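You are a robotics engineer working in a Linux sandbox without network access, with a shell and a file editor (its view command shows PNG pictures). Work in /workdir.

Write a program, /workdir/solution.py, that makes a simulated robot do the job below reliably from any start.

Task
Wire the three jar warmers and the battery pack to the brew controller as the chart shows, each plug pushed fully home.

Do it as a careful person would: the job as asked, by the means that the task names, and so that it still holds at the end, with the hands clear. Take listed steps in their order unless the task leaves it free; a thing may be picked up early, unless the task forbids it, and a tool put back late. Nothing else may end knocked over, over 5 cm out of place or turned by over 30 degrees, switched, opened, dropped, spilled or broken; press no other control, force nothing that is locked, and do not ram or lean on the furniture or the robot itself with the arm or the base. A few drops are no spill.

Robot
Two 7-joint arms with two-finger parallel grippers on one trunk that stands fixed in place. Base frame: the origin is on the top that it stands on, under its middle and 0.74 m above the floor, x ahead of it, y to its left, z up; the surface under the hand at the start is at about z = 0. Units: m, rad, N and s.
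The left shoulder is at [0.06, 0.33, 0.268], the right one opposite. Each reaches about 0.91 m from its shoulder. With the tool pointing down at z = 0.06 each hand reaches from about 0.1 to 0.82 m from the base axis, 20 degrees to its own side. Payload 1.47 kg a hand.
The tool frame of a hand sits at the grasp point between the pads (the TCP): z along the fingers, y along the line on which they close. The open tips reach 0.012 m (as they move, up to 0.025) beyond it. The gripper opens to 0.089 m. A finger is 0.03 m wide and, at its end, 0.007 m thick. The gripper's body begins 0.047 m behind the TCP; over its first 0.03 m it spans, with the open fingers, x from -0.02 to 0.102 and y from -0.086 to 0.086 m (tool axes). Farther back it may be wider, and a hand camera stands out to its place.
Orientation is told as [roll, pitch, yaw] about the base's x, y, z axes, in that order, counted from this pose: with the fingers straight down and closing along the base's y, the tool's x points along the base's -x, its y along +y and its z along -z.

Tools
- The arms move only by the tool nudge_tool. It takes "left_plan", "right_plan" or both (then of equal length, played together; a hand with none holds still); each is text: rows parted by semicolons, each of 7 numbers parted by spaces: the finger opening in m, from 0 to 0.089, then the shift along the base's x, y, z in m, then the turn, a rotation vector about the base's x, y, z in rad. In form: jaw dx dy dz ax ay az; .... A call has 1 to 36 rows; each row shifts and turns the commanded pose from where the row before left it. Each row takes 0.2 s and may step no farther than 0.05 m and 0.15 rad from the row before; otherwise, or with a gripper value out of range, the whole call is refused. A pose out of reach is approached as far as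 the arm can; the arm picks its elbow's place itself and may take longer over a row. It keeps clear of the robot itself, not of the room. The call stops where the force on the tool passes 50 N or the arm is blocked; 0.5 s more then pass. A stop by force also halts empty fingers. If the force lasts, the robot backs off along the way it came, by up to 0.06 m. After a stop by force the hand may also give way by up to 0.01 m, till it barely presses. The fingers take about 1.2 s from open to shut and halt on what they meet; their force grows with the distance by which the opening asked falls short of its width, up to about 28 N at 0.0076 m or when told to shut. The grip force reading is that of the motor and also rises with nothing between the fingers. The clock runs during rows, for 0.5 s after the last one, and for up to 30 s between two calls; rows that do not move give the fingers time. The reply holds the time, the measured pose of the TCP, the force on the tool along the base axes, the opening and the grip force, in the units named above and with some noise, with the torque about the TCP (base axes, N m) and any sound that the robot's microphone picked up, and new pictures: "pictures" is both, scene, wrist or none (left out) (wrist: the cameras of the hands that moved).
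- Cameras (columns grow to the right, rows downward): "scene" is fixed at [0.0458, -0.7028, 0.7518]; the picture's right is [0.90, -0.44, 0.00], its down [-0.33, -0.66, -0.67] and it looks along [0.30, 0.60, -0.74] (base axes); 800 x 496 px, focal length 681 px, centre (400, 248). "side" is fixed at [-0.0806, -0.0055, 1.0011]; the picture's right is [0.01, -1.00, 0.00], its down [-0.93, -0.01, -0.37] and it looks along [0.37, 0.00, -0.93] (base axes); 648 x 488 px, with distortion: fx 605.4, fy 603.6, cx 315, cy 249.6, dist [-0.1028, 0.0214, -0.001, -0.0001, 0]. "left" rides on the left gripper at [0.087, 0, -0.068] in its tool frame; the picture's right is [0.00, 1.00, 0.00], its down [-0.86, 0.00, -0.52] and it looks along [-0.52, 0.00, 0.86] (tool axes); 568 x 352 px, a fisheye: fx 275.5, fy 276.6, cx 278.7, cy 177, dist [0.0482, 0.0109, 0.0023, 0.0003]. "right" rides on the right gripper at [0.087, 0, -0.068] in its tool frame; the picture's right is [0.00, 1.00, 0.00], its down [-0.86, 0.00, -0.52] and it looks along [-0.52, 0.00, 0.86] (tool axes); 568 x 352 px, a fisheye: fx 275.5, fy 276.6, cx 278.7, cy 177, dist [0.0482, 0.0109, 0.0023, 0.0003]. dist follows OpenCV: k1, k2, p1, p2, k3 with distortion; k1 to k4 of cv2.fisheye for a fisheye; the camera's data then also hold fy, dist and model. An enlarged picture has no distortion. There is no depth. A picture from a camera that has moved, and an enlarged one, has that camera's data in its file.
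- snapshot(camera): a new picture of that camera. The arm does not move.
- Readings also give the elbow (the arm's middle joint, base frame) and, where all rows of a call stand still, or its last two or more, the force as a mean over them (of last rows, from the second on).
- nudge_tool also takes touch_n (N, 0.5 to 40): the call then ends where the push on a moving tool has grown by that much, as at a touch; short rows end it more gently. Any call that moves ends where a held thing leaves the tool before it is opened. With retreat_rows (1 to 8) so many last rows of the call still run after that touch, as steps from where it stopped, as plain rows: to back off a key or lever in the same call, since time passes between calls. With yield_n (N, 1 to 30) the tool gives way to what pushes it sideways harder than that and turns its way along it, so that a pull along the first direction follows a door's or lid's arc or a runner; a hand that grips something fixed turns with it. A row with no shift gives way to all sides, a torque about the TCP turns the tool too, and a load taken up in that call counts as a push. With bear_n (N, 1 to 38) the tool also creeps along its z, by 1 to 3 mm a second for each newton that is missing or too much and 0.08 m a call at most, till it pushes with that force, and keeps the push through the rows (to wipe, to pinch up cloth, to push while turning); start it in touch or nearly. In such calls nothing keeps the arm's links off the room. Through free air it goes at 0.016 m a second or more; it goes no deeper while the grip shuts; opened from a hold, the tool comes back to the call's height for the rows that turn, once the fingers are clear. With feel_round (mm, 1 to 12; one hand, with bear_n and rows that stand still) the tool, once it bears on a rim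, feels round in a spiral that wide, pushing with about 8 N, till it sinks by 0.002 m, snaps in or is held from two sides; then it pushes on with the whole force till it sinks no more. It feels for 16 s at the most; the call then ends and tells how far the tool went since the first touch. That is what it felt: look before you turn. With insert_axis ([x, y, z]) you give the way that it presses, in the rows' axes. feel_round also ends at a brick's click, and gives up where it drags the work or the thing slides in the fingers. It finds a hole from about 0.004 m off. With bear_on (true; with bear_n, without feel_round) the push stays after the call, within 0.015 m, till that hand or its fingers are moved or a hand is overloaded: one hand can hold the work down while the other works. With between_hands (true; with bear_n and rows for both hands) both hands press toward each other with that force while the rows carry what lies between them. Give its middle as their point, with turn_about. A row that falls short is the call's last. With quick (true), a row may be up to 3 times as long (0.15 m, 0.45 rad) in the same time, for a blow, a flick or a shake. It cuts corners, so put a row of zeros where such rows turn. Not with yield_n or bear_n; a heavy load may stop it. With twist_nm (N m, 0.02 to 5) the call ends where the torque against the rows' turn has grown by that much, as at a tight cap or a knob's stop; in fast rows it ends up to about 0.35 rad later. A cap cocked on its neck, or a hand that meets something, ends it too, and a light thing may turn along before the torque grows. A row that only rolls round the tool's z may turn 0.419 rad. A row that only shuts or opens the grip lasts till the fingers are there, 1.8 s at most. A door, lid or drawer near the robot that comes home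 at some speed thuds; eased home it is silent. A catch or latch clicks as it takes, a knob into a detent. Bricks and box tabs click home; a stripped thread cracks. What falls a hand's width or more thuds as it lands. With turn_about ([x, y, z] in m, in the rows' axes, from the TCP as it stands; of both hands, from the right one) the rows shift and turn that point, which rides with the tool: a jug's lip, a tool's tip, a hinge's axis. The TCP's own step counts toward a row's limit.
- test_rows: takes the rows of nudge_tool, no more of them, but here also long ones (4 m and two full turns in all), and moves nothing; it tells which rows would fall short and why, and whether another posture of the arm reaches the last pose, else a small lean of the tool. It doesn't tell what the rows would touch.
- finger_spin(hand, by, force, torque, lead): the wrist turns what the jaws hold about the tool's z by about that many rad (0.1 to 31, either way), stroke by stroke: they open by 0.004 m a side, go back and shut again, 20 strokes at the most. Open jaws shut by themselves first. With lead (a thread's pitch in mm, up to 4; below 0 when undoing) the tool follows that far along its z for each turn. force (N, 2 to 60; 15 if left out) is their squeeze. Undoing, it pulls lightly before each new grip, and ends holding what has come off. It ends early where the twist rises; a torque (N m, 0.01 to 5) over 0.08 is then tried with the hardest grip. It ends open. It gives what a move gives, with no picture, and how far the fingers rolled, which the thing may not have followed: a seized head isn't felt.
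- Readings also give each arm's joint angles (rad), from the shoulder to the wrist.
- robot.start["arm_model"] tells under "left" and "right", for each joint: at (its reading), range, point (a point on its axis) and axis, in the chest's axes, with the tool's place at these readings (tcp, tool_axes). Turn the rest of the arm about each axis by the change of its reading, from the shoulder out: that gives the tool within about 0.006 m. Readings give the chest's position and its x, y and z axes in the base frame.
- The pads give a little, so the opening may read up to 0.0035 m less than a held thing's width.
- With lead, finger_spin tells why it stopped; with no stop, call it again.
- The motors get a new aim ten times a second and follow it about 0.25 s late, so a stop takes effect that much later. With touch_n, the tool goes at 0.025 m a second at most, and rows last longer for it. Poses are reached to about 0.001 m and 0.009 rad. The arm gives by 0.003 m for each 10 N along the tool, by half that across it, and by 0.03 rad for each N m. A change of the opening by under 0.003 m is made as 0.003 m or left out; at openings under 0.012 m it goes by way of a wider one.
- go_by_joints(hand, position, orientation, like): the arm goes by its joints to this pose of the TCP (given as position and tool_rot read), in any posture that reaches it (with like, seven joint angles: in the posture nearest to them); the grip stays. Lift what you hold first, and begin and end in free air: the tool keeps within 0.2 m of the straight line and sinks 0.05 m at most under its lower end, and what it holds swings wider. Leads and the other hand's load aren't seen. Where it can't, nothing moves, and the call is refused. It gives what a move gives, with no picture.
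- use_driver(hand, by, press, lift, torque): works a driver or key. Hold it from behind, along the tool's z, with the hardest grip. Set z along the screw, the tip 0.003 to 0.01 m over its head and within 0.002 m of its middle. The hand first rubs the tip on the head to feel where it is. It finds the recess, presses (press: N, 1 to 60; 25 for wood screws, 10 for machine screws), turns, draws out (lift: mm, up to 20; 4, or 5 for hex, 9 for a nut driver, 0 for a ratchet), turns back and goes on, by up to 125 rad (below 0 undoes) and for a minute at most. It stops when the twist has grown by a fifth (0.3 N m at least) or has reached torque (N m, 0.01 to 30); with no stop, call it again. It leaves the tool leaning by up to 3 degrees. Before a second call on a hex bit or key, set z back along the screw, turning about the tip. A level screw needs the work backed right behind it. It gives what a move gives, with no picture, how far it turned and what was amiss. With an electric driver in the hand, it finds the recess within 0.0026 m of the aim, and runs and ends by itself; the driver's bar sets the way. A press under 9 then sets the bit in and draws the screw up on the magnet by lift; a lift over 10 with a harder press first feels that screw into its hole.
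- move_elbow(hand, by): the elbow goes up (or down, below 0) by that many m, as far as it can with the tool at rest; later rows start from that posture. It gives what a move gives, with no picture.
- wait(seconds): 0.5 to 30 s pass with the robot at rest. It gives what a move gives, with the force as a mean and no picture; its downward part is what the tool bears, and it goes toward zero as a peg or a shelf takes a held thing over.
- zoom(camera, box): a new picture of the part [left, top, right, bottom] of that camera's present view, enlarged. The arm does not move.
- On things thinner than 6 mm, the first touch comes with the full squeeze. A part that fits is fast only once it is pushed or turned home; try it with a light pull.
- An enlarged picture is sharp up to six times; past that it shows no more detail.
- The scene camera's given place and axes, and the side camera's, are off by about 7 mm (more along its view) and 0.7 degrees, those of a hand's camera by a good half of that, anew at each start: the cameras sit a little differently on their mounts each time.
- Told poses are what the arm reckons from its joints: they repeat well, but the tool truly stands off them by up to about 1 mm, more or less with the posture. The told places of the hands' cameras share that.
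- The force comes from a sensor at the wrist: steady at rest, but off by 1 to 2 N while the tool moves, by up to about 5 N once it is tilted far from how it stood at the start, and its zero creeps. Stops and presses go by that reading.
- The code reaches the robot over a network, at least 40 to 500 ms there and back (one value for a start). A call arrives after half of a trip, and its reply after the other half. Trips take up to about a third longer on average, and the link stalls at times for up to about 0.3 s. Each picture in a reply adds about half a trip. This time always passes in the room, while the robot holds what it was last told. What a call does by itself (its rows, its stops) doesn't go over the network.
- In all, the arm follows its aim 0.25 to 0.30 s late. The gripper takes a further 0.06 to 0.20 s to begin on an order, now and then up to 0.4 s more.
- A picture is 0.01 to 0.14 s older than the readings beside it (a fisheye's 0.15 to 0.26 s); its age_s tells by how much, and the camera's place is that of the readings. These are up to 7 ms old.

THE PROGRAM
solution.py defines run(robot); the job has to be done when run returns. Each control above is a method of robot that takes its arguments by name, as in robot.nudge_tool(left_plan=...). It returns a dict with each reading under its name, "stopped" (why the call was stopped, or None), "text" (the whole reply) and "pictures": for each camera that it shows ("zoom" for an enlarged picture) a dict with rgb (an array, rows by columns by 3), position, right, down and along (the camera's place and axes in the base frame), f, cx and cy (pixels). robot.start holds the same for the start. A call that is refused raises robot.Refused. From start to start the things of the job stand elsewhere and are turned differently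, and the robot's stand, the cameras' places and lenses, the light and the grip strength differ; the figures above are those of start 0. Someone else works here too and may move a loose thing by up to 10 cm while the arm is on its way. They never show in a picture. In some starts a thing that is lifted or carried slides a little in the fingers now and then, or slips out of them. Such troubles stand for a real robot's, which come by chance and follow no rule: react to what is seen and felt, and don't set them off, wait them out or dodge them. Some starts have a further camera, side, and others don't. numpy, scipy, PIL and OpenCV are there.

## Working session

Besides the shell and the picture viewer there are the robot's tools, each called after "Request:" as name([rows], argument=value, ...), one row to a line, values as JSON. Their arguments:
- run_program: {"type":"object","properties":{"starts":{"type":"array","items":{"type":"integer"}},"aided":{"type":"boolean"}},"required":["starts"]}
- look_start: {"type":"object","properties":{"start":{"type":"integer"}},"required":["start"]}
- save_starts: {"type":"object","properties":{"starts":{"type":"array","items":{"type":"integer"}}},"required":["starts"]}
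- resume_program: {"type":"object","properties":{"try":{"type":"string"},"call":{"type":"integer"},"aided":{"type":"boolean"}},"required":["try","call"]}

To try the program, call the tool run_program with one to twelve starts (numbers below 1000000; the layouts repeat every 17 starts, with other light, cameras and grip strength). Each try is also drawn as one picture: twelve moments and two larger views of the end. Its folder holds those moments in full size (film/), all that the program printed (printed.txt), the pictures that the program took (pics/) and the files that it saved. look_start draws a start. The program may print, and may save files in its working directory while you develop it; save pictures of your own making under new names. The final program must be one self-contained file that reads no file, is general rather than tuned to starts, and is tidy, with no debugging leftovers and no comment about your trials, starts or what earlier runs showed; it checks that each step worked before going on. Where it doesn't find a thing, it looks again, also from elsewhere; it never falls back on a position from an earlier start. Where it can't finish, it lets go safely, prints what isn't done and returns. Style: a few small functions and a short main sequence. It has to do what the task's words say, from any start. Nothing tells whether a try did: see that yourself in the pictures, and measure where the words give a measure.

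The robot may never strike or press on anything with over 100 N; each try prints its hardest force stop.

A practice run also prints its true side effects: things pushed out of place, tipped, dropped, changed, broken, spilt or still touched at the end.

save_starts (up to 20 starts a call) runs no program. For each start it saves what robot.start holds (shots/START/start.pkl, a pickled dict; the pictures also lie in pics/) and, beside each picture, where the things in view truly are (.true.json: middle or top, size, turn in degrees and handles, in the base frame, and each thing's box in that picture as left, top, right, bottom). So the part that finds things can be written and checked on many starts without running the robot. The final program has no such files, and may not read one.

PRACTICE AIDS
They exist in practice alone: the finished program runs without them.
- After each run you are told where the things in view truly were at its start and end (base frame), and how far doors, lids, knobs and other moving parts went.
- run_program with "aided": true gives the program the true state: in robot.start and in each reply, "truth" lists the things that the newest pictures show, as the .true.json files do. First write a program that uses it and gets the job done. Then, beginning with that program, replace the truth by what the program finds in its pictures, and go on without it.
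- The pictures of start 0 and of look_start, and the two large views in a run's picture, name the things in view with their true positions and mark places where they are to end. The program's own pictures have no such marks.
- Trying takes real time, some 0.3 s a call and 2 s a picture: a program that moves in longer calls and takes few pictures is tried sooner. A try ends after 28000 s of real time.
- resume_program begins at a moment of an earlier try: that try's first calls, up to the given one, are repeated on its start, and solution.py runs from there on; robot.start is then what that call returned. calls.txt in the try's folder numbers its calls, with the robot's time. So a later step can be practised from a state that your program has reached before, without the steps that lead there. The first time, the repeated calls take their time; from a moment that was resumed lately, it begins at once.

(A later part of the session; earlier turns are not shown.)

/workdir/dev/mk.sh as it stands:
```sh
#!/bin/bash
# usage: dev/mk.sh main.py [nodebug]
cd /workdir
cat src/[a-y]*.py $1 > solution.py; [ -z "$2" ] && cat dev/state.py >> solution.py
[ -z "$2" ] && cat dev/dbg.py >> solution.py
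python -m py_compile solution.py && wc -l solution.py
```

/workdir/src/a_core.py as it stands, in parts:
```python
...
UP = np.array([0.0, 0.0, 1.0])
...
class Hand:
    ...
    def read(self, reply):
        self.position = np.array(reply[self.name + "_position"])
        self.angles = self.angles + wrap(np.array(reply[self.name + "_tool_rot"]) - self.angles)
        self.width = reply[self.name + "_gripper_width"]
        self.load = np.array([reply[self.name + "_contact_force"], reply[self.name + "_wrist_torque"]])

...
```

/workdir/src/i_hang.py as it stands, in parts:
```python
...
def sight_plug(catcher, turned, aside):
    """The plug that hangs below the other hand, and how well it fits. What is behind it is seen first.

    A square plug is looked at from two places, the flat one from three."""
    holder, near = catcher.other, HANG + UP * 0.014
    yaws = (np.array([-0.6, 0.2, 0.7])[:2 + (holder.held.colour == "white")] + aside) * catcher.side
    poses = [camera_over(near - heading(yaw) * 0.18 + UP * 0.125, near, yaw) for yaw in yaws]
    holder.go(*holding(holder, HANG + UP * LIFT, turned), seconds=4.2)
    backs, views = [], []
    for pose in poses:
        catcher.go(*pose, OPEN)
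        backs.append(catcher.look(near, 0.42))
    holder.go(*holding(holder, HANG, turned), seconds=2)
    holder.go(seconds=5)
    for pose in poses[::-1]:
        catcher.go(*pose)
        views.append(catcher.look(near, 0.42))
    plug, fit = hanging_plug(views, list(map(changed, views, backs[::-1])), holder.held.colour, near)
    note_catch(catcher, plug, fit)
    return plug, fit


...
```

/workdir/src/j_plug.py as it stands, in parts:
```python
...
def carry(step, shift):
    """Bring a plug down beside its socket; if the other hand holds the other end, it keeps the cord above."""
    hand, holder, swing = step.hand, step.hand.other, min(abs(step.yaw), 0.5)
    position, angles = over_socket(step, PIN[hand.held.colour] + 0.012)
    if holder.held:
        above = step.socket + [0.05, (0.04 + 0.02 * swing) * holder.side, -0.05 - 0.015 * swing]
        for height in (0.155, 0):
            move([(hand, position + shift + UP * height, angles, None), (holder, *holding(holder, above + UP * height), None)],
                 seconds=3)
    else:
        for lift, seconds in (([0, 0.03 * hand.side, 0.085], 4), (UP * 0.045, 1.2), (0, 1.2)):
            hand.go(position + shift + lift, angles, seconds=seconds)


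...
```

```bash
cd /workdir/dev; grep -n "WIRE\|TROUBLE" ../runs/035_start133/log.txt | cut -c1-200 | head -40; cat fake.py
```

```text
40:WIRE red lead 1 [('left', 0, 0), ('right', 15, 0)] picker left call 38
259:WIRE power lead [('left', 270, 1), ('right', -180, 0)] picker right call 201
462:WIRE blue lead 3 [('left', -30, 0), ('right', -45, 0)] picker left call 352
670:WIRE blue lead 1 [('left', 0, 0), ('right', -20, 0)] picker left call 505
860:WIRE red lead 3 [('left', -10, 0), ('right', -10, 0)] picker right call 648
1085:WIRE blue lead 2 [('right', 5, 0), ('left', -10, 0)] picker right call 819
1197:TROUBLE the left hand fell short of its goal (None) 905
1200:TROUBLE the left hand fell short of its goal (None) 907
1203:TROUBLE the left hand fell short of its goal (None) 909
1206:TROUBLE the left hand fell short of its goal (None) 911
1209:TROUBLE the left hand fell short of its goal (None) 913
1212:TROUBLE the left hand fell short of its goal (None) 915
1215:TROUBLE the left hand fell short of its goal (None) 917
1218:TROUBLE the left hand fell short of its goal (None) 919
1221:TROUBLE the left hand fell short of its goal (None) 921
1224:TROUBLE the left hand fell short of its goal (None) 923
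1229:TROUBLE2 the left hand fell short of its goal (None) 926
1233:TROUBLE2 the left hand fell short of its goal (None) 929
1237:TROUBLE2 the left hand fell short of its goal (None) 932
from off import *
class FH:
    def __init__(s,side): s.side=side; s.name='left' if side==1 else 'right'
def layout(X0,Y0):
    o=np.array([X0,Y0,0.]); ds=[]
    for f,d in ((CONTROLLER,(0,0)),(BATTERY,(0,-.258)),(WARMER,(.1145,.097)),(WARMER,(.1145,-.021)),(WARMER,(.1145,-.139))):
        D=Device(f,o+[*d,f.height],0.); D.sockets={k:D.spot(*a) for k,a in f.sockets.items()}; ds.append(D)
    wires=[Wire(f'{"LMR"[k]}-{c}{n}',c,(ds[2+k].sockets[c,0],ds[0].sockets[c,n]),0.) for k,n in enumerate((2,1,3)) for c in('red','blue')]
    wires.append(Wire('power','white',(ds[0].sockets['white',0],ds[1].sockets['white',0]),0.))
    return ds,wires
LAY=[(.184,-.029),(.234,-.029),(.284,-.029),(.234,.021),(.184,-.129),(.284,-.079)]
if __name__=='__main__':
    for X0,Y0 in LAY:
        ds,wires=layout(X0,Y0); t=time.time()
        P=fixed_posts(ds[2:]); rank=planner([FH(1),FH(-1)],wires,P); done=frozenset()
        print(X0,Y0,len(P),round(rank(done)[0][0],2),round(time.time()-t,1))
        while rank(done):
            c,w,how=rank(done)[0]; st=P+[post(s,.009,s[2]+.05) for x in done for s in x.sockets]
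            print('  ',w.name,[(s.hand.name[0],round(np.degrees(s.yaw)),round(1000*clearance(upright(plugging_grip(w.colour),s.socket,s.yaw),st+[post(how[0].socket,.009,.08)][:e]))) for e,s in enumerate(how)],end=''); done|={w}
        print()
def old_posts(warmers):
    m=np.mean([w.origin for w in warmers],0)
    return ROBOT_POSTS+[post(w.spot(0,72),0.031,0.105) for w in warmers]+[post(m+[(172+.45*t)/1000,(r+20)/1000,0],0.02,t/1000+.015) for r in range(-200,201,20) for t in range(0,271,30)]
```

```bash
cd /workdir; python - <<'E'
import re
p='src/j_plug.py'; s=open(p).read()
s=s.replace('''        for lift, seconds in (([0, 0.03 * hand.side, 0.085], 4), (UP * 0.045, 1.2), (0, 1.2)):
''','''        across = step.socket[1] * hand.side < -0.15           # the wrist then has to keep off the other shoulder
        for lift, seconds in (([0, 0.03 * hand.side * across, 0.085], 4), (UP * 0.045, 1.2), (0, 1.2)):
''')
open(p,'w').write(s)
p='src/i_hang.py'; s=open(p).read()
s=s.replace('''yaws = (np.array([-0.6, 0.2, 0.7])[:2 + (holder.held.colour == "white")] + aside) * catcher.side''','''yaws = np.array([aside - 0.6, aside + 0.2, 0.62])[:2 + (holder.held.colour == "white")] * catcher.side''')
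open(p,'w').write(s)
E
cd dev; (timeout 560 python dry.py 4 > v/dry4.txt 2>&1 &) ; (timeout 560 python dry.py w1 > v/dry1.txt 2>&1 &) ; timeout 560 python dry.py 0 > v/dry0.txt 2>&1; sleep 20; cat v/dry4.txt v/dry0.txt v/dry1.txt; nproc
```

```text
LAYOUT 0.184 -0.129
  leaning 1  power [('left', 270, 1), ('right', -180, 0)] picker right call 0 2
  leaning -1  M-red1 [('left', 0, 0), ('right', 10, 0)] picker left call 0 184
  leaning -1  R-blue3 [('left', -30, 0), ('right', -45, 0)] picker left call 0 330
     change_places:110 gap (0.152, 'finger', 'wrist') cord 0.296 room 0.110 sv 0.110  T 0
  leaning -1  M-blue1 [('left', 0, 0), ('right', -20, 0)] picker left call 0 473
     carry:51 gap (0.096, 'wrist', 'upper') cord 0.293 room 0.017 sv 0.039  T 56
  leaning -1  L-blue2 [('right', 5, 0), ('left', -10, 0)] picker right call 0 615
  leaning 1  R-red3 [('left', -10, 0), ('right', -10, 0)] picker left call 0 761
     change_places:110 gap (0.152, 'finger', 'wrist') cord 0.296 room 0.110 sv 0.110  T 0
     ph:89 gap (0.03, 'wrist', 'upper') cord 0.251 room 0.003 sv 0.118  T 20
     release:131 gap (0.03, 'wrist', 'upper') cord 0.251 room 0.003 sv 0.118  T 20
     let_go:118 gap (0.028, 'wrist', 'upper') cord 0.251 room 0.003 sv 0.114  T 20
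  leaning -1  L-red2 [('right', 0, 0), ('left', 0, 0)] picker right call 0 905
LAYOUT 0.184 -0.029
  leaning -1  M-blue1 [('left', 0, 0), ('right', 10, 0)] picker left call 0 3
  leaning -1  R-red3 [('left', 0, 0), ('right', -30, 0)] picker left call 0 148
     carry:56 gap (0.142, 'upper', 'wrist') cord 0.241 room 0.012 sv 0.036  T -22
     carry:56 gap (0.14, 'upper', 'wrist') cord 0.226 room 0.005 sv 0.042  T -22
     withdraw:70 gap (0.149, 'upper', 'wrist') cord 0.000 room 0.021 sv 0.028  T -8
  leaning 1  R-blue3 [('left', 0, 0), ('right', -10, 0)] picker left call 0 290
     change_places:110 gap (0.152, 'finger', 'wrist') cord 0.296 room 0.110 sv 0.110  T 0
  leaning 1  L-blue2 [('right', 0, 0), ('left', 0, 0)] picker right call 0 433
  leaning 1  L-red2 [('right', 0, 0), ('left', -15, 0)] picker right call 0 577
     carry:56 gap (0.261, 'hand', 'upper') cord 0.207 room 0.006 sv 0.097  T 15
     carry:56 gap (0.262, 'hand', 'upper') cord 0.207 room 0.006 sv 0.082  T 15
     carry:56 gap (0.269, 'hand', 'upper') cord 0.189 room 0.001 sv 0.071  T 15
     ph:89 gap (0.287, 'hand', 'upper') cord 0.167 room 0.005 sv 0.070  T 2
  leaning 1  M-red1 [('left', 0, 0), ('right', -5, 0)] picker left call 0 722
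     change_places:110 gap (0.152, 'finger', 'wrist') cord 0.296 room 0.110 sv 0.110  T 0
     carry:56 gap (0.151, 'upper', 'wrist') cord 0.213 room 0.003 sv 0.061  T -25
     carry:56 gap (0.152, 'upper', 'wrist') cord 0.212 room 0.002 sv 0.055  T -25
     carry:56 gap (0.152, 'upper', 'wrist') cord 0.196 room 0.002 sv 0.057  T -25
  leaning 1  power [('left', 0, 0), ('right', -180, 0)] picker right call 0 865
     sight_plug:63 gap (0.264, 'wrist', 'finger') cord 0.000 room 0.209 sv 0.018  T -12
     sight_plug:66 gap (0.028, 'wrist', 'fore') cord 0.000 room 0.136 sv 0.089  T -12
     sight_plug:68 gap (0.028, 'wrist', 'fore') cord 0.000 room 0.321 sv 0.018  T -12
     sight_plug:69 gap (0.029, 'wrist', 'fore') cord 0.000 room 0.321 sv 0.056  T -12
     sight_plug:71 gap (0.029, 'wrist', 'fore') cord 0.000 room 0.138 sv 0.089  T -12
     sight_plug:71 gap (0.029, 'wrist', 'fore') cord 0.000 room 0.135 sv 0.090  T -12
     sight_plug:68 gap (0.029, 'hand', 'wrist') cord 0.000 room 0.298 sv 0.114  T -618
     sight_plug:69 gap (0.029, 'hand', 'wrist') cord 0.000 room 0.298 sv 0.126  T -618
     sight_plug:71 gap (0.029, 'hand', 'wrist') cord 0.000 room 0.138 sv 0.100  T -618
     sight_plug:63 gap (0.073, 'finger', 'wrist') cord 0.000 room 0.298 sv 0.006  T -618
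     sight_plug:68 gap (0.017, 'fore', 'wrist') cord 0.000 room 0.302 sv 0.006  T -618
     sight_plug:69 gap (0.017, 'fore', 'wrist') cord 0.000 room 0.302 sv 0.068  T -618
     sight_plug:71 gap (0.017, 'fore', 'wrist') cord 0.000 room 0.138 sv 0.097  T -618
     sight_plug:71 gap (0.017, 'fore', 'wrist') cord 0.000 room 0.135 sv 0.097  T -618
     sight_plug:68 gap (0.029, 'wrist', 'hand') cord 0.000 room 0.298 sv 0.113  T 626
     sight_plug:69 gap (0.029, 'wrist', 'hand') cord 0.000 room 0.298 sv 0.126  T 626
     sight_plug:71 gap (0.029, 'wrist', 'hand') cord 0.000 room 0.138 sv 0.100  T 626
     sight_plug:63 gap (0.073, 'wrist', 'finger') cord 0.000 room 0.298 sv 0.017  T 626
     sight_plug:68 gap (0.018, 'wrist', 'fore') cord 0.000 room 0.302 sv 0.018  T 626
     sight_plug:69 gap (0.018, 'wrist', 'fore') cord 0.000 room 0.302 sv 0.068  T 626
     sight_plug:71 gap (0.018, 'wrist', 'fore') cord 0.000 room 0.138 sv 0.098  T 626
     sight_plug:71 gap (0.018, 'wrist', 'fore') cord 0.000 room 0.135 sv 0.098  T 626
     carry:51 gap (0.072, 'wrist', 'upper') cord 0.241 room 0.006 sv 0.063  T -39
     ph:89 gap (0.068, 'wrist', 'upper') cord 0.253 room 0.005 sv 0.115  T -62
     release:131 gap (0.068, 'wrist', 'upper') cord 0.253 room 0.006 sv 0.118  T -62
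     let_go:118 gap (0.067, 'wrist', 'upper') cord 0.253 room 0.006 sv 0.105  T -62
     slip_out:58 gap (0.044, 'finger', 'finger') cord 0.253 room 0.019 sv 0.040  T -62
LAYOUT 0.234 -0.029
  after 6
  leaning 1  power [('left', 0, 0), ('right', -180, 0)] picker right call 0 2
     sight_plug:63 gap (0.264, 'wrist', 'finger') cord 0.000 room 0.209 sv 0.018  T 0
     sight_plug:66 gap (0.028, 'wrist', 'fore') cord 0.000 room 0.136 sv 0.089  T 0
     sight_plug:68 gap (0.028, 'wrist', 'fore') cord 0.000 room 0.328 sv 0.018  T 0
     sight_plug:69 gap (0.029, 'wrist', 'fore') cord 0.000 room 0.328 sv 0.056  T 0
     sight_plug:71 gap (0.029, 'wrist', 'fore') cord 0.000 room 0.138 sv 0.089  T 0
     sight_plug:71 gap (0.029, 'wrist', 'fore') cord 0.000 room 0.135 sv 0.090  T 0
     sight_plug:68 gap (0.029, 'hand', 'wrist') cord 0.000 room 0.298 sv 0.114  T -618
     sight_plug:69 gap (0.029, 'hand', 'wrist') cord 0.000 room 0.298 sv 0.126  T -618
     sight_plug:71 gap (0.029, 'hand', 'wrist') cord 0.000 room 0.138 sv 0.100  T -618
     sight_plug:63 gap (0.073, 'finger', 'wrist') cord 0.000 room 0.298 sv 0.006  T -618
     sight_plug:68 gap (0.017, 'fore', 'wrist') cord 0.000 room 0.320 sv 0.006  T -618
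     sight_plug:69 gap (0.017, 'fore', 'wrist') cord 0.000 room 0.320 sv 0.068  T -618
     sight_plug:71 gap (0.017, 'fore', 'wrist') cord 0.000 room 0.138 sv 0.097  T -618
     sight_plug:71 gap (0.017, 'fore', 'wrist') cord 0.000 room 0.135 sv 0.097  T -618
     sight_plug:68 gap (0.029, 'wrist', 'hand') cord 0.000 room 0.298 sv 0.113  T 626
     sight_plug:69 gap (0.029, 'wrist', 'hand') cord 0.000 room 0.298 sv 0.126  T 626
     sight_plug:71 gap (0.029, 'wrist', 'hand') cord 0.000 room 0.138 sv 0.100  T 626
     sight_plug:63 gap (0.073, 'wrist', 'finger') cord 0.000 room 0.298 sv 0.017  T 626
     sight_plug:68 gap (0.018, 'wrist', 'fore') cord 0.000 room 0.320 sv 0.018  T 626
     sight_plug:69 gap (0.018, 'wrist', 'fore') cord 0.000 room 0.320 sv 0.068  T 626
     sight_plug:71 gap (0.018, 'wrist', 'fore') cord 0.000 room 0.138 sv 0.098  T 626
     sight_plug:71 gap (0.018, 'wrist', 'fore') cord 0.000 room 0.135 sv 0.098  T 626
     ph:89 gap (0.067, 'wrist', 'upper') cord 0.253 room 0.014 sv 0.117  T -62
     ph:89 gap (0.514, 'camera', 'wrist') cord 0.175 room 0.067 sv 0.130  T 191
2
```

```bash
cd /workdir; python - <<'E'
p='src/i_hang.py'; s=open(p).read()
s=s.replace('''yaws = np.array([aside - 0.6, aside + 0.2, 0.62])[:2 + (holder.held.colour == "white")] * catcher.side''','''yaws = np.array([aside - 0.6, 0, 0.48] if holder.held.colour == "white" else [aside - 0.6, aside + 0.2]) * catcher.side''')
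open(p,'w').write(s)
E
cd dev; timeout 560 python dry.py w1 | cut -c1-110; grep -n "TROUBLE\|ANGLES\|catch\|CATCH" ../runs/035_start130/log.txt | cut -c1-220 | tail -32
```

```text
LAYOUT 0.234 -0.029
  after 6
  leaning 1  power [('left', 0, 0), ('right', -180, 0)] picker right call 0 2
     sight_plug:63 gap (0.264, 'wrist', 'finger') cord 0.000 room 0.209 sv 0.018  T 0
     sight_plug:68 gap (0.035, 'wrist', 'fore') cord 0.000 room 0.328 sv 0.018  T 0
     sight_plug:63 gap (0.073, 'finger', 'wrist') cord 0.000 room 0.298 sv 0.007  T -618
     sight_plug:68 gap (0.02, 'fore', 'wrist') cord 0.000 room 0.320 sv 0.007  T -618
     sight_plug:69 gap (0.02, 'fore', 'wrist') cord 0.000 room 0.320 sv 0.068  T -618
     sight_plug:71 gap (0.02, 'fore', 'wrist') cord 0.000 room 0.148 sv 0.104  T -618
     sight_plug:71 gap (0.021, 'fore', 'wrist') cord 0.000 room 0.130 sv 0.104  T -618
     sight_plug:63 gap (0.073, 'wrist', 'finger') cord 0.000 room 0.298 sv 0.019  T 626
     sight_plug:68 gap (0.022, 'wrist', 'fore') cord 0.000 room 0.320 sv 0.019  T 626
     sight_plug:69 gap (0.022, 'wrist', 'fore') cord 0.000 room 0.320 sv 0.068  T 626
     sight_plug:71 gap (0.022, 'wrist', 'fore') cord 0.000 room 0.148 sv 0.104  T 626
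     sight_plug:71 gap (0.023, 'wrist', 'fore') cord 0.000 room 0.130 sv 0.105  T 626
     ph:89 gap (0.067, 'wrist', 'upper') cord 0.253 room 0.014 sv 0.118  T -62
     ph:89 gap (0.514, 'camera', 'wrist') cord 0.175 room 0.067 sv 0.131  T 191
2989:ANGLES [-0.2048 -0.1738  1.9057]
2990:TROUBLE the hanging plug is turned away 2359
3011:CATCH left white call 2379 fit 0.91 front [0.3578 0.0075 0.2442] way [ 0.4692 -0.1283 -0.8737] truth None
3012:ANGLES [-0.6863 -0.7252  1.5461]
3024:CATCH left white call 2390 fit 0.66 front [ 0.3476 -0.021   0.2438] way [ 0.3992 -0.3045 -0.8648] truth None
3025:ANGLES [-0.3998 -0.3285  1.874 ]
3026:TROUBLE the hanging plug is turned away 2390
3028:TROUBLE2 the lead has to be taken up anew 2391
3072:CATCH left white call 2432 fit 0.70 front [ 0.3495 -0.0342  0.2567] way [ 0.1203 -0.4818 -0.868 ] truth None
3073:ANGLES [-0.1181 -0.2206  1.6378]
3085:CATCH left white call 2443 fit 0.82 front [0.3639 0.     0.2565] way [ 0.2466 -0.3184 -0.9153] truth None
3086:ANGLES [-0.5676 -0.7706  0.7604]
3110:CATCH right white call 2465 fit 0.89 front [ 0.3608 -0.0004  0.2477] way [ 0.1503  0.4178 -0.896 ] truth None
3111:ANGLES [ 0.5046 -1.0784  0.2788]
3135:CATCH left white call 2487 fit 0.80 front [0.3534 0.0078 0.2453] way [ 0.4112 -0.2061 -0.8879] truth None
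3136:ANGLES [-0.6648 -0.8299  1.1439]
3145:TROUBLE the left hand fell short of its goal (None) 2494
3149:TROUBLE the left hand fell short of its goal (None) 2497
3153:TROUBLE the left hand fell short of its goal (None) 2500
3157:TROUBLE the left hand fell short of its goal (None) 2503
3161:TROUBLE the left hand fell short of its goal (None) 2506
3163:TROUBLE2 the lead has to be taken up anew 2507
3208:CATCH left white call 2549 fit 0.78 front [ 0.3428 -0.031   0.2572] way [-0.0496 -0.3851 -0.9216] truth None
3209:ANGLES [ 0.0837 -0.3376  1.6039]
3211:TROUBLE a plug slipped out of the right hand 2550
3213:TROUBLE2 the lead has to be taken up anew 2551
3218:TROUBLE2 the right hand fell short of its goal (None) 2555
3222:TROUBLE2 the right hand fell short of its goal (None) 2558
3226:TROUBLE2 the right hand fell short of its goal (None) 2561
3231:TROUBLE2 the right hand fell short of its goal (None) 2564
3235:TROUBLE2 the right hand fell short of its goal (None) 2567
3239:TROUBLE2 the right hand fell short of its goal (None) 2570
```

```bash
cd /workdir; dev/mk.sh src/z_main.py; python -c "import ast;ast.parse(open('solution.py').read())"; python -m pyflakes solution.py 2>/dev/null | head; cp -r src old/src_ctx13a; cat dev/dbg.py | head -80
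```

```text
1481 solution.py


# ======== development wrapper (not part of the final program)
import pickle as _pk, time as _time
_out=open('log.txt','w',buffering=1)
def print(*a,**k): _out.write(' '.join(str(x) for x in a)+'\n')
class _Log:
    def __init__(s, robot):
        s._r=robot; s.start=robot.start; s.Refused=robot.Refused; s.n=0; s.t=0; s.last=robot.start; s.truth=[]
    def __getattr__(s, name):
        fn=getattr(s._r,name)
        def call(**kw):
            s.n+=1; t0=_time.time()
            rep=fn(**kw)
            if 't' in rep: s.t=rep['t']; s.last=rep
            if name in('zoom','snapshot'): print(f'  [{s.n}] {name} {kw.get("camera")}'); 
            elif 'left_position' in rep:
                o={k:v for k,v in kw.items() if not k.endswith('_plan')}
                txt=''
                for h in('left','right'):
                    if h+'_plan' in kw or kw.get('hand')==h:
                        txt+=f" {h[0].upper()} p{rep[h+'_position']} r{rep[h+'_tool_rot']} f{rep[h+'_contact_force']} m{rep[h+'_wrist_torque']} w{rep[h+'_gripper_width']}/{rep[h+'_finger_force']} q{[round(v,2) for v in rep[h+'_joint angles']]}"
                extra=[l for l in rep['text'].split('\n') if not l.startswith(('stops so','t:','left_','right_','chest','left joints','right joints'))]
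                print(f'  [{s.n}] t={s.t} {name}{txt} {o or ""} {extra or ""}')
            else: print(f'  [{s.n}] {name}: {rep["text"][:400]}')
            if 'truth' in rep: s.truth=rep['truth']
            return rep
        return call
_run=run
def run(robot):
    np.set_printoptions(precision=4,suppress=True,linewidth=200)
    try: return _run(_Log(robot))
    except Exception as e:
        import traceback; print(traceback.format_exc()); err=repr(e)
    raise RuntimeError(err)
```

```bash
cd /workdir; cat src/d_chart.py src/f_survey.py
```

```text
# ---------------------------------------------------------------- chart

def words(ink, gap):
    """The words of a line of print (ink from 0 to 1), left to right, each cut to its outline."""
    columns = np.flatnonzero(ink.max(0) > 0.5)
    found = []
    for run in np.split(columns, np.flatnonzero(np.diff(columns) > gap) + 1) if len(columns) else ():
        word = ink[:, run[0]:run[-1] + 1]
        rows = np.flatnonzero(word.max(1) > 0.5)
        found.append(word[rows[0]:rows[-1] + 1])
    return found


def resemblance(word, views, device, right, back, height):
    """How well a word matches what is printed, height mm tall, at a spot on a device."""
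    rows = 24
    columns = rows * word.shape[1] / word.shape[0]
    step = height / 1000 / rows
    points = Patch(device.spot(right, back), device.facing, (rows + 16) * step, (1.15 * columns + 24) * step, step).points
    models = [blur(np.pad(cv2.resize(word, (int(columns * stretch), rows)), ((0, 0), (4, 4))), 0.8)
              for stretch in np.arange(0.85, 1.16, 0.03)]
    maps = [blur(grey(view.sample(points)), 0.8) for view in views]
    return max(cv2.matchTemplate(image, model, cv2.TM_CCOEFF_NORMED).max() for image in maps for model in models)


def chart_rows(rgb, colour):
    """For each lead of a colour drawn on the chart: the name to its left and the number to its right."""
    _, labels, stats, _ = cv2.connectedComponentsWithStats((coloured(rgb, colour) > 0).astype(np.uint8))
    rows = []
    for k in np.flatnonzero(stats[1:, cv2.CC_STAT_WIDTH] > 50) + 1:
        y, x = np.nonzero(labels == k)
        slope, length = np.polyfit(x, y, 1)[0], np.ptp(x)
        level = y - slope * (x - x.mean())
        if not (4 < length / np.ptp(level) < 11 and np.mean(abs(x - x.mean()) > 0.31 * length) > 0.5):
            continue
        along, down = np.meshgrid(np.arange(-2.4, 1.8, 0.004) * length, np.arange(-0.08, 0.08, 0.004) * length)
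        line = cv2.remap(grey(rgb), np.float32(x.mean() + along), np.float32(level.mean() + slope * along + down), 2)
        ink = np.clip(1.4 * (1 - line / np.percentile(line, 80)), 0, 1)
        left, right = words(ink[:, along[0] < -0.55 * length], 9), words(ink[:, along[0] > 0.55 * length], 9)
        if min(len(left), len(right)) >= 2:
            rows.append((left[-2], right[1]))
    return rows


def pair_off(words_read, views, spots):
    """For each word the index of the spot where it is printed, if all fit clearly."""
    table = np.array([[resemblance(word, views, *spot) for spot in spots] for word in words_read])
    if len(table) != len(spots) or len(set(table.argmax(1))) < len(spots) or table.max(1).min() < 0.75:
        raise Trouble("the chart could not be read")
    return table.argmax(1)


def read_chart(view, views, controller, warmers):
    """The wires that the chart asks for: (colour, warmer, number of the controller's socket)."""
    names = [(warmer, 0, -12.5, 11.5) for warmer in warmers]
    wires = []
    for colour in ("red", "blue"):
        digits = [(controller, CONTROLLER.sockets[colour, n][0], 14.5, 13) for n in (1, 2, 3)]
        rows = chart_rows(np.ascontiguousarray(view.rgb[::-1, ::-1]), colour)
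        wires += [(colour, warmers[k], n + 1) for k, n in zip(pair_off([row[0] for row in rows], views, names),
                                                             pair_off([row[1] for row in rows], views, digits))]
    return wires


# ---------------------------------------------------------------- survey

# Camera place, point looked at and yaw for the left hand; the right hand's are their mirror images.
SURVEY = (((0.44, 0.15, 0.40), (0.28, 0.15, 0), np.pi), ((0.31, 0.17, 0.36), (0.31, 0.0, 0), np.pi / 2),
          ((0.33, 0.12, 0.45), (0.33, 0.16, 0), np.pi / 2), ((0.27, 0.15, 0.27), (0.27, 0.08, 0), np.pi / 2),
          ((0.13, 0.14, 0.37), (0.32, 0.14, 0), 0), ((0.15, 0.14, 0.22), (0.31, 0.14, 0), 0))


def look_from(hands, middle, places):
    """Both hands' views from places on either side of a line y = middle."""
    views = []
    for eye, target, yaw in places:
        move([(hand, *camera_over(*np.array([eye, target]) * [1, hand.side, 1] + [0, middle, 0], yaw * hand.side), OPEN)
              for hand in hands])
        views += [hand.look() for hand in hands]
    return views


def survey(hands, middle):
    """Look at the table from all sides and calibrate the hand cameras."""
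    views = [View(view.picture) for view in look_from(hands, middle, SURVEY)]
    owners = np.arange(len(views)) % 2
    for k, (hand, mount) in enumerate(zip(hands, fit_mounts(views, owners))):
        hand.mount, hand.gain = mount, balance(views[k::2])
    return [View(view.picture, hands[k].mount, hands[k].gain) for view, k in zip(views, owners)]


def study_chart(hands, views, controller, warmers):
    """A view of the chart behind the warmers and what it asks for; it is read from other places if need be."""
    hand, middle = hands[0], np.mean([warmer.origin for warmer in warmers], 0)
    hands[1].rest()
    for back, aside in ((0.09, 0), (0.12, -0.07), (0.12, 0.07), (0.16, 0), (0.05, 0)):
        hand.go(*camera_over(middle + [-back, aside, 0.3], middle + [0.24, aside, 0.15], 0))
        view = hand.look()
        try:
            return view, read_chart(view, views, controller, warmers)
        except Trouble as trouble:
            print(trouble)
    raise Trouble("the chart could not be read")
```

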